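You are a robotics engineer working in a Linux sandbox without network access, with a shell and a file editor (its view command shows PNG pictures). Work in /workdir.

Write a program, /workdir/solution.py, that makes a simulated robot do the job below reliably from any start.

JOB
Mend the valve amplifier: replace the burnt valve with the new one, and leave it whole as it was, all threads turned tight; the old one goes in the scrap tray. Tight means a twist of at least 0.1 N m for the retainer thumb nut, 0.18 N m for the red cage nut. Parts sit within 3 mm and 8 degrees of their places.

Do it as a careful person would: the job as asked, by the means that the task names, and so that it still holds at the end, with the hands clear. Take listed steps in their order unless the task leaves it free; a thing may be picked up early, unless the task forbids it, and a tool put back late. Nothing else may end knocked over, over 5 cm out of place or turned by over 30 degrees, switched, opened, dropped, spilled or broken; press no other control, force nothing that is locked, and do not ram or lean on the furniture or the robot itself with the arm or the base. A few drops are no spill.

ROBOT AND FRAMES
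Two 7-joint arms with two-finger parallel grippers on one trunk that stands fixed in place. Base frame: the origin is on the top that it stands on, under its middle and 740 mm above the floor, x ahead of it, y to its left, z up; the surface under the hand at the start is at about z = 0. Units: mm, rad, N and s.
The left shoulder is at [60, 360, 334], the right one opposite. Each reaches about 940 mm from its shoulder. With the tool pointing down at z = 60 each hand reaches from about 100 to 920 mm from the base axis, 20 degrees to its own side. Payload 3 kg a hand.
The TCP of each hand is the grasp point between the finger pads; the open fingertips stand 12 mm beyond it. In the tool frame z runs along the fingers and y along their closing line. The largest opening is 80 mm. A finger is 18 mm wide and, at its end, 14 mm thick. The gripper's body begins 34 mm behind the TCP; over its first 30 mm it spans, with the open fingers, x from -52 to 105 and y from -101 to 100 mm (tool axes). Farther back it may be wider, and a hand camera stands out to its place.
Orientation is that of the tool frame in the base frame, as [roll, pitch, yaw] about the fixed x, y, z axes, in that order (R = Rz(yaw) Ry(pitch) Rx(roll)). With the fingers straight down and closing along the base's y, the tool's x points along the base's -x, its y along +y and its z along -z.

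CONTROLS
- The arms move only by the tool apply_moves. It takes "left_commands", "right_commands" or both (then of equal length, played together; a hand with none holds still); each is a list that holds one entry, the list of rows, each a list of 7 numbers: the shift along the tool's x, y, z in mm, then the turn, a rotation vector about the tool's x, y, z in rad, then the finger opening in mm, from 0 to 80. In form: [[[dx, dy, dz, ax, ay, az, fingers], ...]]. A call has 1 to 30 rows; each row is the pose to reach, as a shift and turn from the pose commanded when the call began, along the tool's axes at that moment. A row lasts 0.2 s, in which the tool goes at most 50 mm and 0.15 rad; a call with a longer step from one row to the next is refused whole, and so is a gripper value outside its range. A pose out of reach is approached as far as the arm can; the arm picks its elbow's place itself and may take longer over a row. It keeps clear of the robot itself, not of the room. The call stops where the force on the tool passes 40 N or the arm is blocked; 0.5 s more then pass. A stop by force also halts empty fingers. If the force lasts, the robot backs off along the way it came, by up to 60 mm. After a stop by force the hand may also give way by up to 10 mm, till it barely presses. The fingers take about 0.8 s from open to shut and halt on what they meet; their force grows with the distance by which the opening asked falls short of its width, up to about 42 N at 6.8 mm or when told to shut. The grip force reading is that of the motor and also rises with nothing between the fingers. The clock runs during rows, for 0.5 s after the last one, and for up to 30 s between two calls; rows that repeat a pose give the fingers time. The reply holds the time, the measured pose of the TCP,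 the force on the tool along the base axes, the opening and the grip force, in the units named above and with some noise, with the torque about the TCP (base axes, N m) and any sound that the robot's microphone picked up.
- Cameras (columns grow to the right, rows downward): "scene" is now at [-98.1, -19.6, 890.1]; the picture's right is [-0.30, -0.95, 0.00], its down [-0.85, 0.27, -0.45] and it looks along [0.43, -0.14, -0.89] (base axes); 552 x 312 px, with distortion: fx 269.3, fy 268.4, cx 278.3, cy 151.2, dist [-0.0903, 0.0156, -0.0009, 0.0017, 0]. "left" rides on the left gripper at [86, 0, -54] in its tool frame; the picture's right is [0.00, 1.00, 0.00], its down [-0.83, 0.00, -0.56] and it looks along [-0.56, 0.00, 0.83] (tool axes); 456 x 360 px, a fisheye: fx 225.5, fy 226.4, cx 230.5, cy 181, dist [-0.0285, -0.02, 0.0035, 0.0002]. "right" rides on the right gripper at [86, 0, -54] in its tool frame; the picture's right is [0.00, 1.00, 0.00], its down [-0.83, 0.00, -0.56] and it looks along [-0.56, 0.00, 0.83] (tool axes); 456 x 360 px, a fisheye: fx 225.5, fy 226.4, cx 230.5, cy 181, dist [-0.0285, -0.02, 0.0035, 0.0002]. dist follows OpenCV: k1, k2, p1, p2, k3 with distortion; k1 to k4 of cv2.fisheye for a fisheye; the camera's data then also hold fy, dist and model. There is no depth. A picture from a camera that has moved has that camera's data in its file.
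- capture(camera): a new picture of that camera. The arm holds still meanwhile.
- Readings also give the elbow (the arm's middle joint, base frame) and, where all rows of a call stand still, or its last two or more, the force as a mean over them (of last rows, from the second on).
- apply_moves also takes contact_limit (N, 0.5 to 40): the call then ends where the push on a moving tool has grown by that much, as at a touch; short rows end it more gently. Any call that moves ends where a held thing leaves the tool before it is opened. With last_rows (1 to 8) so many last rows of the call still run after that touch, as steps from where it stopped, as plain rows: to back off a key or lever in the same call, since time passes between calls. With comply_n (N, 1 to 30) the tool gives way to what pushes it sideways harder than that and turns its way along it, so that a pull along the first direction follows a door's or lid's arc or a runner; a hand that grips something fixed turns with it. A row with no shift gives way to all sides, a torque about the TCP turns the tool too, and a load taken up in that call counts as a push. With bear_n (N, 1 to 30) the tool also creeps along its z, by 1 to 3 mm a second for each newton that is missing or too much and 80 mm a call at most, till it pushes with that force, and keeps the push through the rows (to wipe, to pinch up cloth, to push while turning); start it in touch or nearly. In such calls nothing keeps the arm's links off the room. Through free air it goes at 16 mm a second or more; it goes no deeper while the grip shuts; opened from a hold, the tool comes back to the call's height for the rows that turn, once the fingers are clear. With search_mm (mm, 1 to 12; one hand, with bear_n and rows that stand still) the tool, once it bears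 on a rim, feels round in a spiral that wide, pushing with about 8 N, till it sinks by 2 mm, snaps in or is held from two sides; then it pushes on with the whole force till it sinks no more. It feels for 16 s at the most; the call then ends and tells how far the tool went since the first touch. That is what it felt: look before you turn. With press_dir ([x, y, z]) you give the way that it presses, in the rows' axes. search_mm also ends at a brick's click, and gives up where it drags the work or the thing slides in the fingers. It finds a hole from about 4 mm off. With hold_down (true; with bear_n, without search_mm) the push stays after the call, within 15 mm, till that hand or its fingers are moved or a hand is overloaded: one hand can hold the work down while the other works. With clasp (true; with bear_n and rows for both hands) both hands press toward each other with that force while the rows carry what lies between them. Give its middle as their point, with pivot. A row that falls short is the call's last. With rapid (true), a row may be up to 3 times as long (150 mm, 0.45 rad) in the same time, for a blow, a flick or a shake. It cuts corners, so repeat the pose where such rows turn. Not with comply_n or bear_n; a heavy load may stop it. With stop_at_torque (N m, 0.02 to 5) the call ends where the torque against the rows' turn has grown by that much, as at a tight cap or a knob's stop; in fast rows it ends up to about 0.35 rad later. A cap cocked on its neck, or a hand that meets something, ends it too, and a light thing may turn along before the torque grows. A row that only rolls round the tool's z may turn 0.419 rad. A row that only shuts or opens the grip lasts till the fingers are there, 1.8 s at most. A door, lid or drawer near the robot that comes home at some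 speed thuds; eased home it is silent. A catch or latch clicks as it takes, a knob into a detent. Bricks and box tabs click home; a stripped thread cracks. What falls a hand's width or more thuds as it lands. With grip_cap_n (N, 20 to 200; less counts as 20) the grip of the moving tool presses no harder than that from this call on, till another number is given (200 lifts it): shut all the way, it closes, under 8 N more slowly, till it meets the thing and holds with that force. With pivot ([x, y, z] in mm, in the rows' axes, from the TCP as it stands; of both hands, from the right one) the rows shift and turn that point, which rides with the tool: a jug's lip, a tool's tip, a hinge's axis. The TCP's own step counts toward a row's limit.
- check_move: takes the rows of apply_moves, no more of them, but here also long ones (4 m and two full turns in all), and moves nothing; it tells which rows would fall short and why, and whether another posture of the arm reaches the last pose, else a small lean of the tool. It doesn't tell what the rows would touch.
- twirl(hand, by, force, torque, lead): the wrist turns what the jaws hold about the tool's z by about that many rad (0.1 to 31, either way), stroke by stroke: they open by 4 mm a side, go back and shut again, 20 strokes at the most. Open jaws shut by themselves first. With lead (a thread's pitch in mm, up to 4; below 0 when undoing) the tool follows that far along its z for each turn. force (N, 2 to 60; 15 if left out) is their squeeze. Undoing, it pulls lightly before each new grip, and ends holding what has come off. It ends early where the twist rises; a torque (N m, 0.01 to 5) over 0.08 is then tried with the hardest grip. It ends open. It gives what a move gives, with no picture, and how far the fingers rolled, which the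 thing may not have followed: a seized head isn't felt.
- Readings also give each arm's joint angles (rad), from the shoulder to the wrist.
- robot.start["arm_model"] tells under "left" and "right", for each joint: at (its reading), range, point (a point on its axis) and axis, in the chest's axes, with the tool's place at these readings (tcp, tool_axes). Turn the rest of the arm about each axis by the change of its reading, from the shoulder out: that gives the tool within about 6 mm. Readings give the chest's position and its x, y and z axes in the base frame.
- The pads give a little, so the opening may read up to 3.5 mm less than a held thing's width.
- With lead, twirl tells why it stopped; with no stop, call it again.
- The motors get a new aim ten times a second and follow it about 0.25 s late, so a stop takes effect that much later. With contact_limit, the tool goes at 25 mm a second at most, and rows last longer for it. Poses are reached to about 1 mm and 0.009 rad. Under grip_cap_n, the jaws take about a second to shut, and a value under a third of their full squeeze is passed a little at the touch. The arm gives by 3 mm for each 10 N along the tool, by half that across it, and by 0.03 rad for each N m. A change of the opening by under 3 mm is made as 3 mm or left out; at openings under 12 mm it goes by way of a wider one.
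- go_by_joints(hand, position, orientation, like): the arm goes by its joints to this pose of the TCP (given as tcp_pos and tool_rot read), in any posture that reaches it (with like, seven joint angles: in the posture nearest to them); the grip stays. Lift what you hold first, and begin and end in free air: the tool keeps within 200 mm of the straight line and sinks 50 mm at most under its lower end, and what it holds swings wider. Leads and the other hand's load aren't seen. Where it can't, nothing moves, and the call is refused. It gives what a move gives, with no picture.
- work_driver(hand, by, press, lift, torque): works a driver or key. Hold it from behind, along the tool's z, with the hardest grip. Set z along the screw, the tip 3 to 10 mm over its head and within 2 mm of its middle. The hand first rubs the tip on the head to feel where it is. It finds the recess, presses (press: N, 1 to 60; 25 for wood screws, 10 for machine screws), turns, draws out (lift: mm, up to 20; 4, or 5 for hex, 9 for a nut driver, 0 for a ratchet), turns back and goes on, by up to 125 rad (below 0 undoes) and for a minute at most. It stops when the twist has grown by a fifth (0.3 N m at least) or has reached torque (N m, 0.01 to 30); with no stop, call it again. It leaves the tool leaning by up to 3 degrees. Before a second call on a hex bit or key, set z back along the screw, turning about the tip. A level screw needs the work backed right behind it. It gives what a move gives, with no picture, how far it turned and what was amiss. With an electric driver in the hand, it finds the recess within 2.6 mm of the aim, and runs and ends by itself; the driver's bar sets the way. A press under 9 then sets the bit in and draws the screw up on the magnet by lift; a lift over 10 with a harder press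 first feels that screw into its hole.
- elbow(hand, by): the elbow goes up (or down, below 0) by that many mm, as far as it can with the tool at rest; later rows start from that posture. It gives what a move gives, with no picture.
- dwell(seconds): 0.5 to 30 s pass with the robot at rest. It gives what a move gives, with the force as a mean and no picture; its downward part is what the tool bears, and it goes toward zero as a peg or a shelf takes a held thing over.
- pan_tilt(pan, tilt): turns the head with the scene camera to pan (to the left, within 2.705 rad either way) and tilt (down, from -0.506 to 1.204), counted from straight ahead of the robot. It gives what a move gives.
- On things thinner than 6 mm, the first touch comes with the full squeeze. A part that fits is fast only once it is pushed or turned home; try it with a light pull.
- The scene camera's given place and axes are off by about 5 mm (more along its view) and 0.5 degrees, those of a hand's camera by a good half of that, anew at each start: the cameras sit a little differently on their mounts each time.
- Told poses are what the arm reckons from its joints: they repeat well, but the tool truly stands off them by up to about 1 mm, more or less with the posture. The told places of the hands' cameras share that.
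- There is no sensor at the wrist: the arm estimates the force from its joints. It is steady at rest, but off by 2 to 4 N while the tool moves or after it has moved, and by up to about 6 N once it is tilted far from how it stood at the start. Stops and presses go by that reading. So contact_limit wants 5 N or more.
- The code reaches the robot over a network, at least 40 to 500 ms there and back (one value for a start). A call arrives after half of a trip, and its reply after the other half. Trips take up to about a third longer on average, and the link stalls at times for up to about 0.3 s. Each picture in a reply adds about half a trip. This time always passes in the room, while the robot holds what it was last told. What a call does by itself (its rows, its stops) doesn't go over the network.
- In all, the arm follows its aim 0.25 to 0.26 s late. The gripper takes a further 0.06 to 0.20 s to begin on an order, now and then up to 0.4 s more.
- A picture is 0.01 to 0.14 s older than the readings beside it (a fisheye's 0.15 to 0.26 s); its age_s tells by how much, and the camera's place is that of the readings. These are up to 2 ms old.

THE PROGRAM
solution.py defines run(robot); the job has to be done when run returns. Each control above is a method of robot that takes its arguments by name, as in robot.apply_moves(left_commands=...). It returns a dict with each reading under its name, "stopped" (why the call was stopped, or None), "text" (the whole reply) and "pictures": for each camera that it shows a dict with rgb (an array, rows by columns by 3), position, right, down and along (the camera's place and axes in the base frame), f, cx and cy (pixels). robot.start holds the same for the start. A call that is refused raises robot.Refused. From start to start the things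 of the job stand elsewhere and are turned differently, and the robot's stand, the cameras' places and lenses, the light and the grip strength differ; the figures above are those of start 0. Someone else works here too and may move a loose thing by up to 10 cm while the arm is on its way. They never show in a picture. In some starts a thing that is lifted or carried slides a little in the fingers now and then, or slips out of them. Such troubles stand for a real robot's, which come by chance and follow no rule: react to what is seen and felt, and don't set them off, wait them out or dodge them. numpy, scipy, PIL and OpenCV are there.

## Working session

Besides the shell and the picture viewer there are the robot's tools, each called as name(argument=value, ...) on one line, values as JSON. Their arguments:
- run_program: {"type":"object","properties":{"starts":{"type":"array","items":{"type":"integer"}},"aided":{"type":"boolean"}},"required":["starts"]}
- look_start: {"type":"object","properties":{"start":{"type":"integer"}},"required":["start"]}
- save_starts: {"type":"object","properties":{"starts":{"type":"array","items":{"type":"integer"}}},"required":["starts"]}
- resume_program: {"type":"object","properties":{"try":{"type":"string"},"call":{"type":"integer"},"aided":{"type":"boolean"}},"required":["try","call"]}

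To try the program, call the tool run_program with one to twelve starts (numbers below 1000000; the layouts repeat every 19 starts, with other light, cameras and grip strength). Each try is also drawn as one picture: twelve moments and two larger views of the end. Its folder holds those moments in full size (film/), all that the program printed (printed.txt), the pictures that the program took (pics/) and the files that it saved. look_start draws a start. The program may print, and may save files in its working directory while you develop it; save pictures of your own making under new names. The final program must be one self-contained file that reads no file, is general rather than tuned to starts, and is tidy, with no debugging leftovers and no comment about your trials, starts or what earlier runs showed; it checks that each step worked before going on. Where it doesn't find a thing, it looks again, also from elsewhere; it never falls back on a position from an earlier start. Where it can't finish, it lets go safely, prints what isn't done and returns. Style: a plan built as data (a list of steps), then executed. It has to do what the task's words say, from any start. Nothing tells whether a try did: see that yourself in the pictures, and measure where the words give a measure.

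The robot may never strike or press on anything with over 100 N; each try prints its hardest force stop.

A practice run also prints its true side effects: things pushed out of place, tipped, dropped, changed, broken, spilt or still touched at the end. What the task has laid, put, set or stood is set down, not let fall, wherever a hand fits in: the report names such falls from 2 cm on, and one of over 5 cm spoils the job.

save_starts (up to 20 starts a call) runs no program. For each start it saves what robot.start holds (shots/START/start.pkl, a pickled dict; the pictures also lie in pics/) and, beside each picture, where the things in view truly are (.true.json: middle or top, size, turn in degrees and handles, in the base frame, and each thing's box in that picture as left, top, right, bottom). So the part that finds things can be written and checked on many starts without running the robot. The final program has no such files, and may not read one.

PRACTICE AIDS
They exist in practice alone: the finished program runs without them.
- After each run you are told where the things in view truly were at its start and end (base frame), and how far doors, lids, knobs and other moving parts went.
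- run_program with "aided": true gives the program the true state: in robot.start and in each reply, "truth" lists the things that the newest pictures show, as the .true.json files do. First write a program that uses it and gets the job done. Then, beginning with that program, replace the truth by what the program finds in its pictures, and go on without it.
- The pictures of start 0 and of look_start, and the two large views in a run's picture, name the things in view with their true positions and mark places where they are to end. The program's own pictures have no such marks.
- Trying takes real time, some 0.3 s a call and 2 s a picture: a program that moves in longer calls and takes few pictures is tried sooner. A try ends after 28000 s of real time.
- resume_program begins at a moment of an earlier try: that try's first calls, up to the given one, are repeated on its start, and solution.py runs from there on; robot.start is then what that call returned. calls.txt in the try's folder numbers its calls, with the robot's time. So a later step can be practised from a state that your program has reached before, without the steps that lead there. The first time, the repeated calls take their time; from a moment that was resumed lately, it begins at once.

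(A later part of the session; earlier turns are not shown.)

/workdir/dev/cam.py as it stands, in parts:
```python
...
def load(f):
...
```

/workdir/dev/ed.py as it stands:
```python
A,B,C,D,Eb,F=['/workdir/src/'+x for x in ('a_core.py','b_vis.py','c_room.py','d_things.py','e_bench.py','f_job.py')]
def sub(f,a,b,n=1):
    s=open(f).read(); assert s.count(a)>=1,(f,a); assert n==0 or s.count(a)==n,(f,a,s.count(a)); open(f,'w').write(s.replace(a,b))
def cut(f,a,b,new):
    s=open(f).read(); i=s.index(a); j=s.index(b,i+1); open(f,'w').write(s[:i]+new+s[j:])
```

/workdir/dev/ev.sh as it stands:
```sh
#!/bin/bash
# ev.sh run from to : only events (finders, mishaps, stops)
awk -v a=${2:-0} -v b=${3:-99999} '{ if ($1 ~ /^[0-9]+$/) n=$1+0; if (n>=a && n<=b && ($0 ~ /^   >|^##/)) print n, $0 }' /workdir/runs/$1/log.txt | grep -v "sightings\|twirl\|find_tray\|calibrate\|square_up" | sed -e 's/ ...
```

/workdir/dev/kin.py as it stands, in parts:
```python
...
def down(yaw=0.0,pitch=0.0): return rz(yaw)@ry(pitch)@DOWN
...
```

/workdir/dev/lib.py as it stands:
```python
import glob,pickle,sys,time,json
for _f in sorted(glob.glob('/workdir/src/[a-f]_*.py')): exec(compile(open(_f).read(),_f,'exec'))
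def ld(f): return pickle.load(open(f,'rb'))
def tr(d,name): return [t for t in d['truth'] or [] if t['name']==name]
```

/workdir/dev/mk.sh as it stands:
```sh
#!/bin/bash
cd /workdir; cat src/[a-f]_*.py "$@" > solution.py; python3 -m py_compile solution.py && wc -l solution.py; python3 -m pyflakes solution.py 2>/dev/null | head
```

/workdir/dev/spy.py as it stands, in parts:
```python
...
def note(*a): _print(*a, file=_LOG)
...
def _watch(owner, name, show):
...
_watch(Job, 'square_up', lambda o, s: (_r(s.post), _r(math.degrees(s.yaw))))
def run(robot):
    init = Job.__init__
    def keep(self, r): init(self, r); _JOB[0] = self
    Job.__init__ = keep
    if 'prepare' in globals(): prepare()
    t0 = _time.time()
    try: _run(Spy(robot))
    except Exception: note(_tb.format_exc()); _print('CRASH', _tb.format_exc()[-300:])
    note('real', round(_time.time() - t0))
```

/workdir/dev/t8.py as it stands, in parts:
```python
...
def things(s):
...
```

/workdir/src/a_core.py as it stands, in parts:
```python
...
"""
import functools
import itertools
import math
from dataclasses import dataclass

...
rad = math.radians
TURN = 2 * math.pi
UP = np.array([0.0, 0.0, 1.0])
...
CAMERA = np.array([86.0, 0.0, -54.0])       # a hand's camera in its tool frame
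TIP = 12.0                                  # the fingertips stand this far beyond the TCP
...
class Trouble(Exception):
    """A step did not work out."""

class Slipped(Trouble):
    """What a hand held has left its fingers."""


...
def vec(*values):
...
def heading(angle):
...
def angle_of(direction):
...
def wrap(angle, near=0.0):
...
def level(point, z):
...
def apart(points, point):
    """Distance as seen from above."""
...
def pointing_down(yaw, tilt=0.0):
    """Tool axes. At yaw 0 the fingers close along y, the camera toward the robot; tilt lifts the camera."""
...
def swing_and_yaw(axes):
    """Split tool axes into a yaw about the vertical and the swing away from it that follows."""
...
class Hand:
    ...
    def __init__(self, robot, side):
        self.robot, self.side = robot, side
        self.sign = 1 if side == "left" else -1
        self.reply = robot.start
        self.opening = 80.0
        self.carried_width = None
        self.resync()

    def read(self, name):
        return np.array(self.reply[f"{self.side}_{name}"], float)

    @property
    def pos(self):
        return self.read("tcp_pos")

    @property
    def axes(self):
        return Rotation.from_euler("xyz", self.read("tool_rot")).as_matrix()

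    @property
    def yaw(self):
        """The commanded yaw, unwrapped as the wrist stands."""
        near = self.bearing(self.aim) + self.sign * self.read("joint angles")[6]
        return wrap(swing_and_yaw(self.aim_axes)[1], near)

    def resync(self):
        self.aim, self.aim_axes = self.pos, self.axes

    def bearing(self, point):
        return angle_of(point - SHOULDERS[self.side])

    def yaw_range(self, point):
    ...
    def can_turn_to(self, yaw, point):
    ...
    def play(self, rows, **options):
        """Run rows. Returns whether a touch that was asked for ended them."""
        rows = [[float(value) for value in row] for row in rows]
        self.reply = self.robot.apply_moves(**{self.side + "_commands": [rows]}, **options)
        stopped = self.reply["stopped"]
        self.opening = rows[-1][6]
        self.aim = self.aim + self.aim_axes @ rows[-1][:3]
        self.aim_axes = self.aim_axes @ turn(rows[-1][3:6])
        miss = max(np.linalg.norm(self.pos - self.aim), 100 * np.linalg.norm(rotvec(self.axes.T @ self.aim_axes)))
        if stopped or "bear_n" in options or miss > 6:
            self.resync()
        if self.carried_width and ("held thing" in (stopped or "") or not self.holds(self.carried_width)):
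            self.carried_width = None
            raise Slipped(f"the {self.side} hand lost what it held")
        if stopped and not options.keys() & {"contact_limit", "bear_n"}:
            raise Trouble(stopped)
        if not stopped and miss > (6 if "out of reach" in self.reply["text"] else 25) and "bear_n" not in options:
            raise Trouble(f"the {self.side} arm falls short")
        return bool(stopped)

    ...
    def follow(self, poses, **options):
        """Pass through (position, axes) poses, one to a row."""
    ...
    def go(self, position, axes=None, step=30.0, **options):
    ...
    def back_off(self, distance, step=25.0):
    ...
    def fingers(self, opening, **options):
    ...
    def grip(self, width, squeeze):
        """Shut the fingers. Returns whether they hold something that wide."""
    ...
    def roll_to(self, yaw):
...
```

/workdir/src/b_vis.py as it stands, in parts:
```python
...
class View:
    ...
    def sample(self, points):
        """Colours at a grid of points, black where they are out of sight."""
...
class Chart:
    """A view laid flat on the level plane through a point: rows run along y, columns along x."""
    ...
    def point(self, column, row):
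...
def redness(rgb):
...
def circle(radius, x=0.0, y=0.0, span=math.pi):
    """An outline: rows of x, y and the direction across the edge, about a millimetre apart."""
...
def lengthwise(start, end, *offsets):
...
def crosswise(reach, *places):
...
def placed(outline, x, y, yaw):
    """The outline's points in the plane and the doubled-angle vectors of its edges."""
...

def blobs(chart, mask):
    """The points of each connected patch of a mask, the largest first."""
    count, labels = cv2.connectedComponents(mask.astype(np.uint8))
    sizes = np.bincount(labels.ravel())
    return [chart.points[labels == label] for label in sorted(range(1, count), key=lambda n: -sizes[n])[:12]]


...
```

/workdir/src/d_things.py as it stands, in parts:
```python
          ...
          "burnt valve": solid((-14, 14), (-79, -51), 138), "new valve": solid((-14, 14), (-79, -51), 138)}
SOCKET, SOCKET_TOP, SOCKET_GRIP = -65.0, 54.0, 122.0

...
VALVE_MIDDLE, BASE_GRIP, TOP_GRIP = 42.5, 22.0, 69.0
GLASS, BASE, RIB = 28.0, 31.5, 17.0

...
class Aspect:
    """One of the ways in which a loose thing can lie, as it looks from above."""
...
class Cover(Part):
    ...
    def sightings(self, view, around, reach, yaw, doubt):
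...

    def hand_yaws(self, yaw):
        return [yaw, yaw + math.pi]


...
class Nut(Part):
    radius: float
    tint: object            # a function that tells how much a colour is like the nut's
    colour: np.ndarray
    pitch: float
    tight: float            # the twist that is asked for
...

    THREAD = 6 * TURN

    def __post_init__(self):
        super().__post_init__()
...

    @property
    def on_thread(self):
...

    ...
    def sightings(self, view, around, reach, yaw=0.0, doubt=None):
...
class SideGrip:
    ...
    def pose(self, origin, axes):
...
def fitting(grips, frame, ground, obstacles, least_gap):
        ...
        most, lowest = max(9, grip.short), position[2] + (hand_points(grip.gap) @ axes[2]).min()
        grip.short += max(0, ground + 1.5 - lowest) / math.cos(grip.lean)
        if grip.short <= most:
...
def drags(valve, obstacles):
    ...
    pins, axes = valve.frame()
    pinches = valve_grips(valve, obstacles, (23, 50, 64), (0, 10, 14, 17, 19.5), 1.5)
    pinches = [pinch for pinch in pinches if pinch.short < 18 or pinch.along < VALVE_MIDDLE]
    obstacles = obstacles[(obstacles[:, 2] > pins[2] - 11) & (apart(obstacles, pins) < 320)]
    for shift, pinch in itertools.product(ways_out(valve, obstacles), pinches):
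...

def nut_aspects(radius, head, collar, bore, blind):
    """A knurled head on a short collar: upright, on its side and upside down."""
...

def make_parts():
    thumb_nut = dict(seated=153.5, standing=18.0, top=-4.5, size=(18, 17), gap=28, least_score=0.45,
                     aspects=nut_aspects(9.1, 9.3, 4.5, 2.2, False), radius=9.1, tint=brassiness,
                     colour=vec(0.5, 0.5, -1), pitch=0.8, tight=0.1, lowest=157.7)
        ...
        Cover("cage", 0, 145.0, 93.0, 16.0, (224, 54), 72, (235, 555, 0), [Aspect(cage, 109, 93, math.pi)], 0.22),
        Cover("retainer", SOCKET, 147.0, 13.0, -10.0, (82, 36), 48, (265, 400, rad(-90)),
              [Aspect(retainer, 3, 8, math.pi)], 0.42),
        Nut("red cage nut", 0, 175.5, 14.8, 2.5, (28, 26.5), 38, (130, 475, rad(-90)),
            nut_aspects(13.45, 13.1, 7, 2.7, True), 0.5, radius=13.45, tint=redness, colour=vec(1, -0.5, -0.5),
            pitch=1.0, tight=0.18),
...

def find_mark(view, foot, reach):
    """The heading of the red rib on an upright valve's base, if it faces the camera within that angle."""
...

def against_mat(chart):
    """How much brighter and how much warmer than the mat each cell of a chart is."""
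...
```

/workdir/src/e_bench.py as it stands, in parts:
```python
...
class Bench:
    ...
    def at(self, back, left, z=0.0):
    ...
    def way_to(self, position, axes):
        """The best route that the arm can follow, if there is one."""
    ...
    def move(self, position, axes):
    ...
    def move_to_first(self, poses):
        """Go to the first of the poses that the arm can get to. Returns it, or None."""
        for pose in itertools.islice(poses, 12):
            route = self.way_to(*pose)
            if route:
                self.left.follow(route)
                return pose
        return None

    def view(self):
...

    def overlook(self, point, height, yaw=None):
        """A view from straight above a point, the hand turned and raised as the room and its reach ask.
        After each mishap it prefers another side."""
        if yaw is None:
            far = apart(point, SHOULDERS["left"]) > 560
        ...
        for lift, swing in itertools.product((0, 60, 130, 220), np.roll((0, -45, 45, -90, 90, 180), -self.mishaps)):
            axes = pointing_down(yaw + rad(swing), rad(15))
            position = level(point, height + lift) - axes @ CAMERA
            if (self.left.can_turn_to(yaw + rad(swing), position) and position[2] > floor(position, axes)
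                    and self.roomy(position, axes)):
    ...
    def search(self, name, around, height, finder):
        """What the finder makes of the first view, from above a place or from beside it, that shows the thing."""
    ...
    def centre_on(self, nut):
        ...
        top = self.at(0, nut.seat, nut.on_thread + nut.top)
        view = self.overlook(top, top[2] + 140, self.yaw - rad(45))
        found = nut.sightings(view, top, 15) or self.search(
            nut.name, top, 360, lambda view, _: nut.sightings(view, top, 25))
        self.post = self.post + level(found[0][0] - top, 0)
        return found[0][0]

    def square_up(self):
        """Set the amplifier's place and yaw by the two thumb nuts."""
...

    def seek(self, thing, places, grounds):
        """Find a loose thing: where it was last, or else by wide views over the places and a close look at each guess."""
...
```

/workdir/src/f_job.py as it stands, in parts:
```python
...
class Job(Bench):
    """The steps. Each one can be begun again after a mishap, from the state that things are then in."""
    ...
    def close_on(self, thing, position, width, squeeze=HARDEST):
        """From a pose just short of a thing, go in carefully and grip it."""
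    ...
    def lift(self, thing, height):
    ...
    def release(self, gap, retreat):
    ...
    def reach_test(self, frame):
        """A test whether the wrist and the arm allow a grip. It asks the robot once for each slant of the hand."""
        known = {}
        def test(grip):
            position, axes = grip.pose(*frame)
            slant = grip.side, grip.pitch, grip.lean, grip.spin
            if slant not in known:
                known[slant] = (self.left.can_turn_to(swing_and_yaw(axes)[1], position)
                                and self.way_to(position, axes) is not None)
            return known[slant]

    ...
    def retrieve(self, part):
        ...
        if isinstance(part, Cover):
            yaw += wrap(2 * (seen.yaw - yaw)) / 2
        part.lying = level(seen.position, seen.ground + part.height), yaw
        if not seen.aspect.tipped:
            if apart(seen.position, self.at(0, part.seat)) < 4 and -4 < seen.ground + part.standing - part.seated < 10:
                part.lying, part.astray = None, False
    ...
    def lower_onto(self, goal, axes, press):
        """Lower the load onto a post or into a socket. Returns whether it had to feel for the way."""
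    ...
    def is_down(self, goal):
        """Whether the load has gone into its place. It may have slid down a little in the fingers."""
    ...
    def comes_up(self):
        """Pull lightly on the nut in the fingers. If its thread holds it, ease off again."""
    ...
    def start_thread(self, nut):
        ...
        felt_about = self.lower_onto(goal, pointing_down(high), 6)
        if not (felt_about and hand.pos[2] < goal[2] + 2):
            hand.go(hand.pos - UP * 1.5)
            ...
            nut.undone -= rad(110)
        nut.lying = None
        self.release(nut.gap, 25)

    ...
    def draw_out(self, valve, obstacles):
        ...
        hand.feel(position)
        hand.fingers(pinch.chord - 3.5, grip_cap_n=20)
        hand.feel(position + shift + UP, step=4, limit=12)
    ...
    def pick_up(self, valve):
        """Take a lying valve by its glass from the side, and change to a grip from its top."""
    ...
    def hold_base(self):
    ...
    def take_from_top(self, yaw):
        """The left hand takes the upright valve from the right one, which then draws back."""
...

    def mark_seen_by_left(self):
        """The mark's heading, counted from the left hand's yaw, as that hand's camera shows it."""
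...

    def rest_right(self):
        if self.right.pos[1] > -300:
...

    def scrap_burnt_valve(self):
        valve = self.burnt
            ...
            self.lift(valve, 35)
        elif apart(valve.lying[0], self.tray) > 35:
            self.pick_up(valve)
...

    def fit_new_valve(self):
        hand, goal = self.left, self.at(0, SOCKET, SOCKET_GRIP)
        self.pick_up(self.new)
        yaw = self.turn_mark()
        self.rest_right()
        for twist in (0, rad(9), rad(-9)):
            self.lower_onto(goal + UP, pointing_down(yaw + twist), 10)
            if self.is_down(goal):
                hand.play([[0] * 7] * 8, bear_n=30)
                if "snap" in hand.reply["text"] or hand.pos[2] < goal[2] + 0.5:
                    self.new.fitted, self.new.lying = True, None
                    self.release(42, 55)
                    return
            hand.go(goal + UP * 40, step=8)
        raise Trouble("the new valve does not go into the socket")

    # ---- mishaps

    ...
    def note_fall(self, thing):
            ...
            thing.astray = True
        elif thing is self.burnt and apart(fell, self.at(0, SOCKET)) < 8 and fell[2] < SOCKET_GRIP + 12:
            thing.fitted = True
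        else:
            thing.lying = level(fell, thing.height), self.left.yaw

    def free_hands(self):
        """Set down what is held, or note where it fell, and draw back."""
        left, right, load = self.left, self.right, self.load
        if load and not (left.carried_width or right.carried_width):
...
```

View /workdir/dev/o.png

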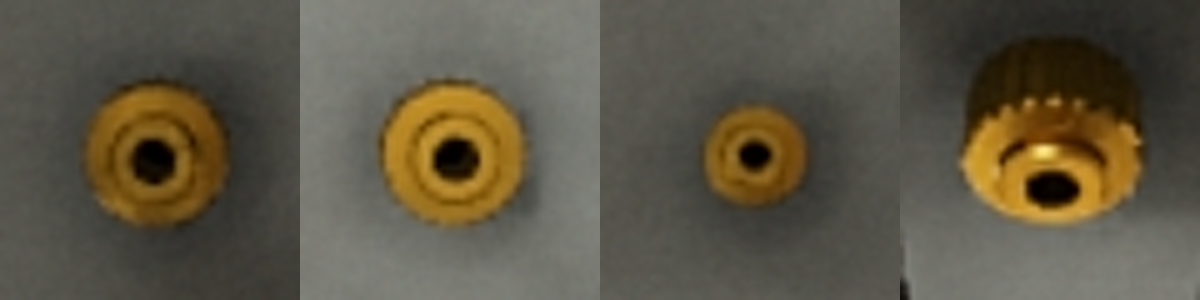

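```bash
cd /workdir; cat > /tmp/e1.py <<'E'
exec(open('/workdir/dev/ed.py').read())
sub(D,"GLASS, BASE, RIB = 28.0, 31.5, 17.0","GLASS, BASE, RIB = 28.0, 31.5, 16.2")
cut(D,"def find_mark(","def against_mat",'''def find_mark(view, foot):
    """The heading of the red rib on an upright valve's base, if it is in view. The base's sides tell its middle."""
    facing, heights = angle_of(view.eye - foot), UP * np.arange(17, 31)[:, None, None]
    across, steps, shifts = heading(facing + rad(90)), np.linspace(-20, 20, 161), np.linspace(-3.5, 3.5, 71)
    shade = np.log(view.sample(foot + steps[:, None] * across + heights)[..., 1:].mean(-1) + 20)
    slope = np.abs(np.gradient(np.median(shade, axis=0)))
    sides = sum(np.sqrt(np.interp(shifts + side, steps, slope) + 0.002) for side in (16, -16))
    foot = foot + across * middle_of_peak(shifts, sides, 0.85)
    sines = np.linspace(-0.98, 0.98, 60)
    ring = RIB * np.array([heading(facing + angle) for angle in np.arcsin(sines)])
    red = np.median(redness(view.sample(foot + ring + heights)), axis=0)
    return facing + math.asin(middle_of_peak(sines, red, 0.6)) if red.max() > 0.14 else None


''')
sub(B,"def blobs(chart, mask):",'''def middle_of_peak(places, response, share):
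    return np.average(places, weights=np.maximum(response - share * response.max(), 1e-9))


def blobs(chart, mask):''')
cut(F,"    def mark_seen_by_left","    def rest_right",'''    def change_grip(self, mark, wanted):
        """Take the valve anew, so that its mark, counted from the left hand's yaw, comes to the wanted heading."""
        hand, middle = self.left, np.mean(self.left.yaw_range(self.MEETING))
        facing = next(way for way in (rad(90), rad(-90))
                      if all(hand.can_turn_to(way - each, self.MEETING) for each in (mark, wanted)))
        hand.roll_to(wrap(facing - mark, middle))
        self.hold_base()
        hand.fingers(42)
        hand.back_off(34, step=12)
        self.take_from_top(facing - wanted)

    def turn_mark(self):
        """Bring the mark into the camera's view, and from there to where it will face the amplifier's front."""
        hand, in_view = self.left, math.pi
        for _ in range(4):
            mark = find_mark(self.view(), hand.pos - UP * TOP_GRIP)
            mark = in_view + TURN / 3 if mark is None else mark - hand.yaw
            if abs(wrap(mark - in_view)) < rad(56):
                return self.change_grip(mark, math.pi - self.SOCKET_YAW)
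            self.change_grip(mark, in_view)
        raise Trouble("the valve's mark is not found")

''')
cut(F,"    def scrap_burnt_valve","        elif apart(valve.lying[0]",'''    def pull_out(self, valve, twist=0.0):
        self.left.opening = 42
        self.move(self.at(0, SOCKET, 175), pointing_down(self.yaw + self.SOCKET_YAW + twist))
        valve.fitted = not valve.lying      # one that fell over the socket is felt for here only once
        self.close_on(valve, self.at(0, SOCKET, SOCKET_GRIP), GLASS)
        valve.fitted = False
        self.lift(valve, 35)

    def plug_in(self, valve, twist=0.0):
        hand, goal = self.left, self.at(0, SOCKET, SOCKET_GRIP)
        for more in (0, rad(9), rad(-9)):
            self.lower_onto(goal + UP * 4, pointing_down(self.yaw + self.SOCKET_YAW + twist + more), 10)
            if self.is_down(goal):
                hand.play([[0] * 7] * 8, bear_n=30)
                if "snap" in hand.reply["text"] or hand.pos[2] < goal[2] + 0.5:
                    valve.fitted, valve.lying = True, None
                    return self.release(42, 55)
            hand.go(goal + UP * 40, step=8)
        raise Trouble(f"the {valve.name} does not go into the socket")

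    def skew_in_socket(self):
        """How far the mark of the valve in the socket is turned from the amplifier's front."""
        for back, swing in ((-5, 0), (-30, 0), (0, -25), (0, 25)):
            if self.move_to_first([(self.at(back, SOCKET, 190), pointing_down(self.yaw + rad(swing)))]):
                mark = find_mark(self.view(), self.at(0, SOCKET, SOCKET_GRIP - TOP_GRIP))
                if mark is not None:
                    return wrap(mark - self.yaw - math.pi)
        raise Trouble("the mark of the valve in the socket is not seen")

    def scrap_burnt_valve(self):
        valve = self.burnt
        if valve.fitted:
            self.pull_out(valve)
''')
cut(F,"    def fit_new_valve","    # ---- mishaps",'''    def fit_new_valve(self):
        valve = self.new
        if not valve.fitted:
            self.pick_up(valve)
            self.turn_mark()
            self.rest_right()
            self.plug_in(valve)
        for _ in range(3):
            skew = 0.0 if valve.lying else self.skew_in_socket()
            if abs(skew) < rad(5.5) and not valve.lying:
                return
            self.pull_out(valve, skew / 2)
            self.plug_in(valve, -skew / 2)
        raise Trouble("the new valve does not sit straight")

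''')
cut(F,"        elif thing is self.burnt and apart(fell","    def free_hands",'''        else:
            thing.lying = level(fell, thing.height), self.left.yaw
            thing.fitted = apart(fell, self.at(0, SOCKET)) < 8 and fell[2] < SOCKET_GRIP + 25

''')
sub(D,"SOCKET, SOCKET_TOP, SOCKET_GRIP = -65.0, 54.0, 122.0","SOCKET, SOCKET_GRIP = -65.0, 122.0")
# retainer a little higher in the fingers
sub(D,'SOCKET, 147.0, 13.0, -10.0,','SOCKET, 148.3, 14.3, -11.3,')
sub(D,'ground + 1.5 - lowest','ground + 2.2 - lowest')
sub(A,'''        self.carried_width = None
        try:
            self.play([[0, 0, 0, 0, 0, 0, opening]], **options)
        except Trouble:     # a jolt as the fingers let go halts them
            if opening < self.read("grip_width"):
                raise
''','''        self.carried_width, shutting = None, opening < self.read("grip_width")
        try:
            self.play([[0, 0, 0, 0, 0, 0, opening]], **options)
        except Trouble:     # a jolt as the fingers let go halts them
            if shutting:
                raise
''')
E
python3 /tmp/e1.py; grep -n "SOCKET_TOP" src/*; dev/lg.sh 022_start26 286 304 220 | tail -8; grep -h "STOP" runs/022*/log.txt | grep -v "as much as was asked\|sank and\|torque asked\|held thing\|twist" | cut -c1-220 | head -12
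```

```text
298 fnv.pick_up.lv.seek.views_round.ov.move_to_first.way_to.reaches CHECK left hand would fall short: row 2 3 4 5 6 7 (row 2: the arm would meet the other arm; short by 5.0 mm and 0.035 rad; no clear posture reaches the 
299 fnv.pick_up.lv.seek.views_round.ov.move_to_first.way_to.reaches CHECK left hand would fall short: row 8 9 10 (row 8: the arm is stretched; short by 6.0 mm and 0.07 rad; no clear posture reaches the last pose from her
300 fnv.pick_up.lv.seek.views_round.ov.move_to_first.way_to.reaches CHECK left hand would fall short: row 8 9 10 (row 8: the arm is stretched; short by 6.0 mm and 0.07 rad; no clear posture reaches the last pose from her
301 fnv.pick_up.lv.seek.views_round.ov.move_to_first.way_to.reaches CHECK left hand would fall short: row 8 9 10 (row 8: the arm is stretched; short by 6.0 mm and 0.07 rad; no clear posture reaches the last pose from her
303 t579 fnv.pick_up.lv.seek.views_round.ov.move_to_first L [221.0 -211.4 335.3] yaw 117 tilt 15 F [-1.0 -0.1 -0.4] Tz -0.03 w 44.1 0.1   
      TEXT left hand out of reach approached as far as the arm can: row 4 (row 4: the arm would meet the other arm; short by 14.0 mm and 0.0 rad) | left joints allow a turn about the tool's z of: [0.0 -2.793]
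## Mishap: the left arm falls short.
304 t580 free_hands.fingers L [220.9 -211.5 335.8] yaw 117 tilt 15 F [-0.9 -0.6 -0.7] Tz -0.2 w 56.1 0.0   
421 t768 put_back.take.close_on.grip.fingers L [577.1, 444.6, 14.4] yaw -91 tilt 0 F [-0.4, -0.5, 0.3] Tz 0.1 w 43.6 0.4 {'grip_cap_n': 200} STOP stopped in row 1 (left hand): the force on the tool passed its limit at 40
251 t524 lift_off.park.release.fingers L [523.7, 556.0, 12.7] yaw 90 tilt 0 F [-0.7, 0.3, 0.4] Tz -0.06 w 48.3 0.0  STOP stopped in row 1 (left hand): the force on the tool passed its limit at 40 N (the readings are from
```

```bash
cd /workdir; cat > /tmp/e2.py <<'E'
exec(open('/workdir/dev/ed.py').read())
cut(F,"        hand, middle = self.left, np.mean(self.left.yaw_range(self.MEETING))\n        facing","        self.hold_base()\n        hand.fingers(42)",'''        hand, facing = self.left, rad(90)       # away from the right hand
        hand.roll_to(wrap(facing - mark, np.mean(hand.yaw_range(self.MEETING))))
''')
sub(A,'''class Slipped(Trouble):
    """What a hand held has left its fingers."""
''','''class OutOfReach(Trouble):
    """An arm fell short of a pose."""
''')
sub(A,'raise Slipped(','raise Trouble(')
sub(A,'raise Trouble(f"the {self.side} arm falls short")','raise OutOfReach(f"the {self.side} arm falls short")')
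sub(A,'import functools\n','import contextlib\nimport functools\n')
sub(A,'from dataclasses import dataclass','from dataclasses import dataclass, replace')
sub(Eb,'''        for pose in itertools.islice(poses, 12):
            route = self.way_to(*pose)
            if route:
                self.left.follow(route)
                return pose
''','''        for pose in itertools.islice(poses, 24):
            route = self.way_to(*pose)
            if route:
                with contextlib.suppress(OutOfReach):
                    self.left.follow(route)
                    return pose
''')
cut(Eb,"    def overlook(","        if yaw is None:",'''    def overlook(self, point, height, yaw=None, slant=0.0):
        """A view from above a point, or at a slant, the hand turned and raised as the room and its reach ask.
        After each mishap it prefers another side."""
''')
sub(Eb,'''            axes = pointing_down(yaw + rad(swing), rad(15))
            position = level(point, height + lift) - axes @ CAMERA
''','''            axes = pointing_down(yaw + rad(swing), rad(15) - 0.4 * slant)
            aside = math.tan(slant) * (height + lift - point[2]) * heading(yaw + rad(swing))
            position = level(point - aside, height + lift) - axes @ CAMERA
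''')
# nuts upside down
cut(D,"def nut_aspects(","def make_parts",'''def nut_aspects(radius, head, collar, bore=None):
    """A knurled head on a short collar: on end and on its side."""
    end = np.vstack([circle(radius), circle(bore), circle(bore)]) if bore else circle(radius)
    neck = -head / 2 - Nut.COLLAR
    flank = np.vstack([lengthwise(-head / 2, head / 2, radius, radius), lengthwise(neck, -head / 2 - 1, collar),
                       crosswise(radius - 1, head / 2), crosswise(collar - 1, neck),
                       [row for row in crosswise(radius - 1, -head / 2) if abs(row[1]) > collar]])
    return [Aspect(end, head + Nut.COLLAR, head / 2 + Nut.COLLAR, 0), Aspect(flank, radius, radius, TURN, tipped=True)]


''')
sub(D,"nut_aspects(9.1, 9.3, 4.5, 2.2, False)","nut_aspects(9.1, 9.3, 4.5, 2.2)")
sub(D,"nut_aspects(13.45, 13.1, 7, 2.7, True)","nut_aspects(13.45, 13.1, 7)")
sub(D,"    THREAD = 6 * TURN\n","    THREAD, COLLAR = 6 * TURN, 4.2\n")
sub(D,'''    def hand_yaws(self, yaw):
        return [yaw + rad(angle)''','''    def shows_collar(self, view, rim):
        """Whether a slanted view shows the dark bore above the rim, as it is when the nut lies upside down."""
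        patch = placed(circle(0.8), 0, 0, 0)[0]
        shades = view.sample(rim + patch + UP * vec(0, self.COLLAR)[:, None, None]).mean((1, 2)) + 20
        return shades[1] < 0.75 * shades[0]

    def hand_yaws(self, yaw):
        return [yaw + rad(angle)''')
sub(Eb,'''    def seek(self, thing''','''    def upside_down(self, nut, top):
        for side in (0, 90, -90):
            view = self.overlook(top, top[2] + 110, self.left.yaw + rad(side), slant=rad(40))
            for rim, _ in nut.sightings(view, top, 8)[:1]:
                return nut.shows_collar(view, rim)
        return False

    def seek(self, thing''')
sub(F,'''            yaw += wrap(2 * (seen.yaw - yaw)) / 2
''','''            yaw += wrap(2 * (seen.yaw - yaw)) / 2
        elif not seen.aspect.tipped and self.upside_down(part, seen.position):
            seen.aspect = replace(seen.aspect, middle=seen.aspect.middle - part.COLLAR, tipped=True)
''')
cut(F,"        if not (felt_about and hand.pos[2] < goal[2] + 2):","        nut.lying = None\n",'''        taken = hand.pos[2] > goal[2] - 2.5
        if taken and not (felt_about and hand.pos[2] < goal[2] + 2):
            hand.go(hand.pos - UP * 1.5)
            hand.roll_to(high - rad(110))
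            taken = not self.comes_up()
            nut.undone -= taken * rad(110)
        if not taken:
            nut.astray = True
            raise Trouble(f"the {nut.name} does not take its thread")
''')
cut(Eb,"        found = nut.sightings(view, top, 15) or self.search(","    def square_up",'''        found = nut.sightings(view, top, 15) or self.search(
            nut.name, top, 360, lambda view, _: nut.sightings(view, top, 25))
        self.post = self.post + level(found[0][0] - top, 0)
        return found[0][0]

''')
cut(Eb,"        view = self.overlook(top, top[2] + 140, self.yaw - rad(45))","    def square_up",'''        barely_on = nut.undone > 4 * TURN
        for aside, height in zip(self.ELSEWHERE[:3], (140, 200, 200)):
            view = self.overlook(top + aside / 2, top[2] + height, self.yaw - rad(45))
            for seen, _ in nut.sightings(view, top, 25)[:1]:
                if apart(seen, top) < (5 if barely_on else 25):
                    self.post = self.post + level(seen - top, 0)
                    return seen
        if barely_on:
            nut.lying, nut.astray = (top, self.yaw), True
        raise Trouble(f"the {nut.name} is not seen on its thread")

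''')
# pinches
cut(D,"    @property\n    def chord","    @property\n    def rights",'''    @property
    def diameter(self):
        """That of a valve where it is taken."""
        return GLASS if self.along > VALVE_MIDDLE else BASE

    @property
    def bite(self):
        """The share of that diameter that lies between the ends of the fingers."""
        above_axis = self.short - TIP * math.cos(self.pitch) - 9 * abs(math.sin(self.pitch))
        return math.sqrt(1 - min(1, max(0, 2 * above_axis / self.diameter)) ** 2)

''')
sub(D,'''(0, 10, 14, 17, 19.5), 1.5)
    pinches = [pinch for pinch in pinches if pinch.short < 18 or pinch.along < VALVE_MIDDLE]
''','''(0, 10, 14, 17, 19.5, 22), 1.5)
    pinches = sorted((pinch for pinch in pinches if pinch.bite > 0.82), key=lambda pinch: pinch.bite < 0.87)
''')
sub(F,"hand.fingers(pinch.chord - 3.5,","hand.fingers(pinch.bite * pinch.diameter - 3.5,")
sub(F,"slant = grip.side, grip.pitch, grip.lean, grip.spin","slant = grip.side, grip.pitch, grip.lean, grip.spin, grip.diameter")
sub(F,"It asks the robot once for each slant of the hand.","It asks the robot once for grips that are alike.")
sub(F,"slant = grip.side","kind = grip.side"); sub(F,"if slant not in known","if kind not in known"); sub(F,'''known[slant] = (self.left.can_turn_to(swing_and_yaw(axes)[1], position)
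                                and''','''known[kind] = (self.left.can_turn_to(swing_and_yaw(axes)[1], position)
                               and'''); sub(F,"return known[slant]","return known[kind]")
S='/workdir/dev/spy.py'
sub(S,"def run(robot):",'''_watch(Nut, 'shows_collar', lambda o, *a: o)
_watch(Job, 'skew_in_socket', lambda o, *a: round(math.degrees(o), 1))
_attempt = Job.attempt
def _keep_state(self, step, *names):
    ok = _attempt(self, step, *names)
    state = {k: v for k, v in self.__dict__.items() if k in ('mount', 'post', 'yaw', 'tray', 'tray_rim', 'leaflets', 'room')}
    state['table'] = self.table and self.table.__dict__
    state['things'] = {t.name: {k: v for k, v in t.__dict__.items() if k in ('lying', 'astray', 'undone', 'fitted')} for t in (*self.parts.values(), self.burnt, self.new)}
    _pickle.dump(state, open('s%04d.pkl' % self.robot.n, 'wb')); note('STEP', self.robot.n, step.__name__, *names, ok)
    return ok
Job.attempt = _keep_state
def restore(self, path):
    state = _pickle.load(open(path, 'rb')); things, table = state.pop('things'), state.pop('table')
    self.__dict__.update(state); self.table = Chart.__new__(Chart); self.table.__dict__.update(table)
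    for t in (*self.parts.values(), self.burnt, self.new): t.__dict__.update(things[t.name])
    for h in (self.left, self.right): h.opening = min(80.0, float(h.read('grip_width')))
def run(robot):''')
E
python3 /tmp/e2.py; dev/mk.sh dev/spy.py; cat dev/t30.py
```

```text
1893 solution.py
exec(open('dev/lib.py').read())
import random
from multiprocessing import Pool
class R: start={'left_tcp_pos':[0,0,0],'left_tool_rot':[0,0,0],'right_tcp_pos':[0,0,0],'right_tool_rot':[0,0,0]}
LAY=pickle.load(open('dev/layouts.pkl','rb'))
def box(c,sx,sy,yaw,top): return solid((-sx/2,sx/2),(-sy/2,sy/2),top)@turn(UP*yaw).T+level(c,0)
def world(k):
    N,_,T=LAY[k]; J=Job(R()); J.post=level(N,0); J.yaw=0.0; J.burnt.fitted=False
    for p in J.parts.values(): p.lying=level(J.at(*p.parking[:2]),p.height),p.parking[2]
    lf=T['leaflet']; a=rad(lf['yaw']+90); c=level(lf['centre'],0)
    feet=np.array([c-(99-d)*heading(a)+s*heading(a+rad(90)) for s in np.arange(-214,215,12) for d in (0,12,24)])
    J.leaflets=columns(feet,265,0.33*heading(0))
    b=T.get('valve holding block'); b=(vec(*b['centre']),rad(b['yaw'])) if b else (J.at(12,-207),0)
    wood=[box(b[0],62,62,b[1],21),box(J.at(27,-397),244,194,0,21),box(J.at(27,-397),210,160,0,49)]
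    v=T['new valve']; J.new.lying=level(v['centre'],15),rad(v['yaw']+84)
    return J,np.vstack([J.obstacles()]+wood)
def sim(a):
    k,seed=a; J,obs=world(k); V=J.new; rng=random.Random(seed); log=[]; t0=time.time()
    if seed:
        for _ in range(200):
            c=V.lying[0]+rng.uniform(50,100)*heading(rng.uniform(0,TURN)); h=heading(V.lying[1])
            if off_line(obs[obs[:,2]<55],c-28*h,c+28*h).min()>19: V.lying=c,V.lying[1]; break
    J.way_to=lambda p,ax: [1] if J.roomy(p,ax) and (np.linalg.norm(p-280*ax[:,2]-SHOULDERS['right'])>165) else None
    d=lambda g:(g.along,g.side,round(math.degrees(g.pitch)),round(math.degrees(g.lean)),round(g.short,1))
    for _ in range(4):
        ok=J.reach_test(V.frame()); g=next(filter(ok,valve_grips(V,obs,(55,50,60,65),(0,),2.5)),None)
        if g: return k,seed,'OK',log,d(g),round(time.time()-t0)
        for p,s in drags(V,obs):
            if ok(p) and J.roomy(*p.pose(V.frame()[0]+s,V.frame()[1])): break
        else: break
        log.append((d(p),np.round(s[:2]).astype(int).tolist())); V.lying=V.lying[0]+s,V.lying[1]
    return k,seed,'FAIL',log,np.round(V.lying[0]-J.post)[:2].tolist(),round(math.degrees(V.lying[1])),round(time.time()-t0)
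if __name__=='__main__':
    with Pool(8) as P:
        for r in P.map(sim,[(k,0) for k in sorted(LAY)]): print(*r)
        rs=P.map(sim,[(k,s*100+k) for k in sorted(LAY) for s in range(1,1+int(sys.argv[1]))])
        print(sum(r[2]=='OK' for r in rs),len(rs))
        for r in rs:
            if r[2]!='OK': print(*r)
```

run_program(starts=[37,23,26,28,34], aided=true)

```text
start 37: the program ran to its end; ended at 645 s after 630 calls; force stops 0; side effects: none; picture: runs/024_start37/film.png
truly, at the start (base frame, mm): valve cage middle [254.0, -38.0, 107.0], turned -90.0 degrees; new valve middle [187.0, -248.0, 15.0], turned -11.0 degrees; red cage nut middle [254.0, -38.0, 170.0], turned -90.0 degrees; burnt valve middle [254.0, -103.0, 96.0], turned -90.0 degrees; scrap top [291.0, 238.0, 4.0], turned -118.0 degrees; leaflet middle [505.0, 12.0, 133.0], turned -90.0 degrees; red bar magnet middle [371.0, -383.0, 13.0], turned -90.0 degrees; blue bar magnet middle [371.0, -487.0, 13.0], turned -90.0 degrees; brass base plate middle [298.0, -435.0, 31.0], turned -90.0 degrees; leaflet middle [570.0, -660.0, 133.0], turned -90.0 degrees; valve amplifier middle [299.0, -40.0, 87.0], turned -90.0 degrees; cover board middle [281.0, -435.0, 8.0], turned -90.0 degrees
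truly, at the end (base frame, mm): valve retainer middle [517.0, 349.0, 5.0], turned -90.0 degrees; valve cage middle [486.0, 503.0, 55.0], turned 0.0 degrees; new valve middle [187.0, -248.0, 15.0], turned -11.0 degrees; retainer thumb nut middle [451.0, 347.0, 7.0], turned -68.0 degrees; retainer thumb nut middle [396.0, 347.0, 7.0], turned 159.0 degrees; red cage nut middle [381.0, 437.0, 9.0], turned -130.0 degrees; burnt valve middle [283.0, 235.0, 19.0], turned -48.0 degrees; scrap top [291.0, 238.0, 4.0], turned -118.0 degrees; valve holding block middle [238.0, -258.0, 11.0], turned -91.0 degrees; valve amplifier middle [298.0, -40.0, 87.0], turned -90.0 degrees; valve amplifier tone knob middle [203.0, -35.0, 32.0], turned to 0.0 degrees (shut 0.0, open 300.0); red bar magnet middle [371.0, -383.0, 13.0], turned -90.0 degrees; pickup cover middle [198.0, -435.0, 25.0], turned -90.0 degrees; brass base plate middle [298.0, -435.0, 31.0], turned -90.0 degrees; valve amplifier volume knob middle [203.0, 22.0, 32.0], turned to 0.0 degrees (shut 0.0, open 300.0); cover board middle [281.0, -435.0, 8.0], turned -90.0 degrees
truly, parts that move: valve amplifier tone knob turns from 0 (shut) to 300 (open) degrees: 0 at the start, 0 to 0 on the way, 0 at the end; valve amplifier volume knob turns from 0 (shut) to 300 (open) degrees: 0 at the start, 0 to 0 on the way, 0 at the end
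Mishap: there is no room for the fingers at the new valve.
Mishap: there is no room for the fingers at the new valve.
Mishap: there is no room for the fingers at the new valve.
Mishap: there is no room for the fingers at the new valve.
Not done: plug in the new valve; put the retainer back; tighten the outer thumb nut; tighten the inner thumb nut; find the thumb nuts again; put the cage back; tighten the red cage nut.

start 23: the program ran to its end; ended at 1977 s after 1526 calls; force stops 0; side effects: none; picture: runs/024_start23/film.png
truly, at the start (base frame, mm): valve cage middle [304.0, -38.0, 107.0], turned -90.0 degrees; new valve middle [212.0, -113.0, 15.0], turned -80.0 degrees; red cage nut middle [304.0, -38.0, 170.0], turned -90.0 degrees; burnt valve middle [304.0, -103.0, 96.0], turned -90.0 degrees; scrap top [359.0, 206.0, 4.0], turned -100.0 degrees; leaflet middle [590.0, 3.0, 133.0], turned -87.0 degrees; red bar magnet middle [421.0, -383.0, 13.0], turned -90.0 degrees; scrap tray middle [359.0, 206.0, 15.0], turned -100.0 degrees; valve amplifier middle [349.0, -40.0, 87.0], turned -90.0 degrees; blue bar magnet middle [421.0, -487.0, 13.0], turned -90.0 degrees; brass base plate middle [348.0, -435.0, 31.0], turned -90.0 degrees; valve holding block middle [316.0, -245.0, 11.0], turned -90.0 degrees; cover board middle [331.0, -435.0, 8.0], turned -90.0 degrees; leaflet middle [620.0, -660.0, 133.0], turned -90.0 degrees
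truly, at the end (base frame, mm): valve cage middle [303.0, -37.0, 107.0], turned -90.0 degrees; red cage nut middle [303.0, -37.0, 170.0], turned -38.0 degrees; burnt valve middle [352.0, 199.0, 19.0], turned -31.0 degrees; scrap top [359.0, 206.0, 4.0], turned -100.0 degrees; valve amplifier middle [348.0, -40.0, 87.0], turned -90.0 degrees; valve amplifier tone knob middle [252.0, -34.0, 32.0], turned to 0.0 degrees (shut 0.0, open 300.0); valve amplifier volume knob middle [253.0, 23.0, 32.0], turned to 0.0 degrees (shut 0.0, open 300.0); leaflet middle [590.0, 3.0, 133.0], turned -87.0 degrees; valve holding block middle [316.0, -245.0, 11.0], turned -90.0 degrees; scrap tray middle [359.0, 206.0, 15.0], turned -100.0 degrees; pickup cover middle [248.0, -435.0, 25.0], turned -90.0 degrees; brass base plate middle [348.0, -435.0, 31.0], turned -90.0 degrees; blue bar magnet middle [421.0, -487.0, 13.0], turned -90.0 degrees; cover board middle [331.0, -435.0, 8.0], turned -90.0 degrees; leaflet middle [620.0, -660.0, 133.0], turned -90.0 degrees
truly, parts that move: valve amplifier tone knob turns from 0 (shut) to 300 (open) degrees: 0 at the start, 0 to 0 on the way, 0 at the end; valve amplifier volume knob turns from 0 (shut) to 300 (open) degrees: 0 at the start, 0 to 0 on the way, 0 at the end
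Mishap: the new valve is not found.
Mishap: the new valve is not between the fingers.
The amplifier is mended.

start 26: the program ran to its end; ended at 1521 s after 737 calls; force stops 0; side effects: none; picture: runs/024_start26/film.png
truly, at the start (base frame, mm): valve cage middle [254.0, -38.0, 107.0], turned -90.0 degrees; new valve middle [414.0, -234.0, 15.0], turned 7.0 degrees; red cage nut middle [254.0, -38.0, 170.0], turned -90.0 degrees; scrap top [232.0, 230.0, 4.0], turned -91.0 degrees; leaflet middle [561.0, 2.0, 133.0], turned -93.0 degrees; red bar magnet middle [371.0, -383.0, 13.0], turned -90.0 degrees; blue bar magnet middle [371.0, -487.0, 13.0], turned -90.0 degrees; brass base plate middle [298.0, -435.0, 31.0], turned -90.0 degrees; valve holding block middle [353.0, -245.0, 11.0], turned -99.0 degrees; cover board middle [281.0, -435.0, 8.0], turned -90.0 degrees; valve amplifier middle [299.0, -40.0, 87.0], turned -90.0 degrees
truly, at the end (base frame, mm): valve cage middle [252.0, -36.0, 107.0], turned -91.0 degrees; red cage nut middle [252.0, -36.0, 170.0], turned -30.0 degrees; burnt valve middle [221.0, 228.0, 19.0], turned -71.0 degrees; scrap top [232.0, 230.0, 4.0], turned -91.0 degrees; valve amplifier middle [297.0, -39.0, 87.0], turned -91.0 degrees; valve amplifier tone knob middle [202.0, -33.0, 32.0], turned to 0.0 degrees (shut 0.0, open 300.0); valve amplifier volume knob middle [202.0, 24.0, 32.0], turned to 0.0 degrees (shut 0.0, open 300.0); leaflet middle [561.0, 2.0, 133.0], turned -93.0 degrees; valve holding block middle [353.0, -245.0, 11.0], turned -99.0 degrees; blue bar magnet middle [371.0, -487.0, 13.0], turned -90.0 degrees; leaflet middle [570.0, -660.0, 133.0], turned -90.0 degrees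; brass base plate middle [298.0, -435.0, 31.0], turned -90.0 degrees; scrap tray middle [232.0, 230.0, 15.0], turned -91.0 degrees; pickup cover middle [198.0, -435.0, 25.0], turned -90.0 degrees; cover board middle [281.0, -435.0, 8.0], turned -90.0 degrees; red bar magnet middle [371.0, -383.0, 13.0], turned -90.0 degrees
truly, parts that move: valve amplifier tone knob turns from 0 (shut) to 300 (open) degrees: 0 at the start, 0 to 0 on the way, 0 at the end; valve amplifier volume knob turns from 0 (shut) to 300 (open) degrees: 0 at the start, 0 to 0 on the way, 0 at the end
The amplifier is mended.

start 28: the program ran to its end; ended at 1341 s after 680 calls; force stops 0; side effects: none; picture: runs/024_start28/film.png
truly, at the start (base frame, mm): valve cage middle [304.0, 12.0, 107.0], turned -90.0 degrees; new valve middle [374.0, -185.0, 15.0], turned 168.0 degrees; red cage nut middle [304.0, 12.0, 170.0], turned -90.0 degrees; scrap top [334.0, 224.0, 4.0], turned -89.0 degrees; leaflet middle [579.0, -41.0, 133.0], turned -97.0 degrees
truly, at the end (base frame, mm): valve cage middle [303.0, 13.0, 107.0], turned -90.0 degrees; red cage nut middle [303.0, 12.0, 170.0], turned -40.0 degrees; burnt valve middle [331.0, 215.0, 19.0], turned -22.0 degrees; scrap top [334.0, 224.0, 4.0], turned -89.0 degrees; valve amplifier middle [348.0, 10.0, 87.0], turned -90.0 degrees; valve amplifier tone knob middle [253.0, 15.0, 32.0], turned to 0.0 degrees (shut 0.0, open 300.0); valve amplifier volume knob middle [253.0, 72.0, 32.0], turned to 0.0 degrees (shut 0.0, open 300.0); leaflet middle [579.0, -41.0, 133.0], turned -97.0 degrees; valve holding block middle [316.0, -195.0, 11.0], turned -90.0 degrees; scrap tray middle [334.0, 224.0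, 15.0], turned -89.0 degrees; pickup cover middle [248.0, -385.0, 25.0], turned -90.0 degrees; blue bar magnet middle [421.0, -437.0, 13.0], turned -90.0 degrees; brass base plate middle [348.0, -385.0, 31.0], turned -90.0 degrees; leaflet middle [620.0, -610.0, 133.0], turned -90.0 degrees; black coil middle [356.0, -825.0, 15.0], turned -90.0 degrees
truly, parts that move: valve amplifier tone knob turns from 0 (shut) to 300 (open) degrees: 0 at the start, 0 to 0 on the way, 0 at the end; valve amplifier volume knob turns from 0 (shut) to 300 (open) degrees: 0 at the start, 0 to 0 on the way, 0 at the end
The amplifier is mended.

start 34: the program ran to its end; ended at 1387 s after 685 calls; force stops 0; side effects: none; picture: runs/024_start34/film.png
truly, at the start (base frame, mm): valve cage middle [304.0, 12.0, 107.0], turned -90.0 degrees; new valve middle [345.0, -254.0, 15.0], turned -77.0 degrees; red cage nut middle [304.0, 12.0, 170.0], turned -90.0 degrees; burnt valve middle [304.0, -53.0, 96.0], turned -90.0 degrees; scrap top [335.0, 286.0, 4.0], turned -69.0 degrees; leaflet middle [580.0, -49.0, 133.0], turned -92.0 degrees; red bar magnet middle [421.0, -333.0, 13.0], turned -90.0 degrees; blue bar magnet middle [421.0, -437.0, 13.0], turned -90.0 degrees
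truly, at the end (base frame, mm): valve cage middle [303.0, 12.0, 107.0], turned -90.0 degrees; red cage nut middle [304.0, 12.0, 170.0], turned -37.0 degrees; burnt valve middle [329.0, 283.0, 19.0], turned -51.0 degrees; scrap top [335.0, 286.0, 4.0], turned -69.0 degrees; valve amplifier middle [348.0, 10.0, 87.0], turned -90.0 degrees; valve amplifier tone knob middle [253.0, 15.0, 32.0], turned to 0.0 degrees (shut 0.0, open 300.0); valve amplifier volume knob middle [253.0, 72.0, 32.0], turned to 0.0 degrees (shut 0.0, open 300.0); leaflet middle [580.0, -49.0, 133.0], turned -92.0 degrees; valve holding block middle [316.0, -195.0, 11.0], turned -90.0 degrees; scrap tray middle [335.0, 286.0, 15.0], turned -69.0 degrees; pickup cover middle [248.0, -385.0, 25.0], turned -90.0 degrees; blue bar magnet middle [421.0, -437.0, 13.0], turned -90.0 degrees; brass base plate middle [348.0, -385.0, 31.0], turned -90.0 degrees; leaflet middle [620.0, -610.0, 133.0], turned -90.0 degrees; black coil middle [356.0, -825.0, 15.0], turned -90.0 degrees
truly, parts that move: valve amplifier tone knob turns from 0 (shut) to 300 (open) degrees: 0 at the start, 0 to 0 on the way, 0 at the end; valve amplifier volume knob turns from 0 (shut) to 300 (open) degrees: 0 at the start, 0 to 0 on the way, 0 at the end
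Mishap: the retainer is no longer where it stood.
The amplifier is mended.
```

```bash
cd /workdir; python3 dev/vy.py 024; grep -h skew_in runs/024*/log.txt | grep ">"; dev/ev.sh 024_start23 | tail -42; grep STEP runs/024_start{37,23}/log.txt | grep -i "scrap\|fit_new"; grep -h "real" runs/024*/log.txt | tail -5
```

```text
024_start23 mark 24(true 23) mark -181(true -180) -> [-90]
024_start26 mark 69(true 65) mark 85(true 86) mark 188(true -172) mark 179(true -180) -> [-82, -90]
024_start28 mark 30(true 29) mark -183(true 178) -> [-92]
024_start34 mark 32(true 30) mark -181(true 179) -> [-91]
   > skew_in_socket -1.0
   > skew_in_socket 7.9
   > skew_in_socket -1.1
   > skew_in_socket -1.9
   > skew_in_socket -1.5
455 find_loose ('new valve' 18 (0.27) [249.3 26.5 15.0] 259 'ground' 0.0)
455 telltale 0.09
464 find_loose ('new valve' 150 (0.43) [298.6 91.5 15.0] 180 'ground' 0.0)
473 find_loose ('new valve' 18 (0.35) [296.6 87.2 15.0] 180 'ground' 0.0)
473 telltale 0.05
473 find_loose ('new valve' 150 (0.39) [387.2 91.3 15.0] -1 'ground' 0.0)
482 find_loose ('new valve' 18 (0.28) [404.0 89.6 15.0] 0 'ground' 0.0)
482 telltale 0.08
574 find_loose ('new valve' 150 (0.28) [297.8 -559.3 15.0] 179 'ground' 0.0)
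699 find_loose ('new valve' 18 (0.23) [288.8 -570.7 15.0] 96 'ground' 0.0)
699 telltale 0.05
699 find_loose ('new valve' 150 (0.28) [330.3 -559.9 15.0] 0 'ground' 0.0)
824 find_loose ('new valve' 18 (0.22) [332.8 -555.3 15.0] 0 'ground' 0.0)
824 telltale 0.0
834 find_loose ('new valve' 150 (0.38) [403.0 263.8 15.0] 346 'ground' 0.0)
843 find_loose ('new valve' 18 (0.27) [393.9 245.6 15.0] 342 'ground' 0.0)
843 telltale 0.04
843 find_loose ('new valve' 150 (0.38) [349.5 272.3 15.0] 175 'ground' 0.0)
852 find_loose ('new valve' 18 (0.25) [340.1 277.9 13.0] 165 'ground' -2.0)
852 telltale 0.09
852 ## Mishap: the new valve is not found.
864 find_loose ('new valve' 150 (0.3) [173.0 -114.2 15.0] 185 'ground' 0.0)
886 find_loose ('new valve' 18 (0.35) [180.6 -114.0 15.0] 183 'ground' 0.0)
886 telltale 0.14
890 approach (55 1 0 0 (0.1) 0)
894 ## Mishap: the new valve is not between the fingers.
909 find_loose ('new valve' 18 (0.33) [200.9 -112.5 15.0] 183 'ground' 0.0)
909 telltale 0.09
1128 find_loose ('new valve' 150 (0.48) [235.7 -28.9 60.0] 89 'ground' 45.0)
1137 find_loose ('new valve' 18 (0.34) [245.2 -7.7 52.0] 89 'ground' 37.0)
1137 telltale 0.09
1137 find_loose ('new valve' 150 (0.46) [227.0 -47.4 82.5] 90 'ground' 67.5)
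1146 find_loose ('new valve' 18 (0.25) [237.2 -56.7 84.5] 269 'ground' 69.5)
1146 telltale 0.03
1155 find_loose ('new valve' 150 (0.43) [214.0 -110.4 22.5] 2 'ground' 7.5)
1169 find_loose ('new valve' 18 (0.42) [211.8 -112.5 15.0] 4 'ground' 0.0)
1169 telltale 0.14
1173 approach (55 -1 -15 0 (1.7) 0)
1201 find_mark 24
1235 find_mark -181
1235 skew_in_socket -1.0
1526 ## The amplifier is mended.
runs/024_start37/log.txt:STEP 284 scrap_burnt_valve True
runs/024_start37/log.txt:STEP 629 fit_new_valve False
runs/024_start23/log.txt:STEP 287 scrap_burnt_valve True
runs/024_start23/log.txt:STEP 1235 fit_new_valve True
real 3520
real 2719
real 2433
real 2431
real 1295
```

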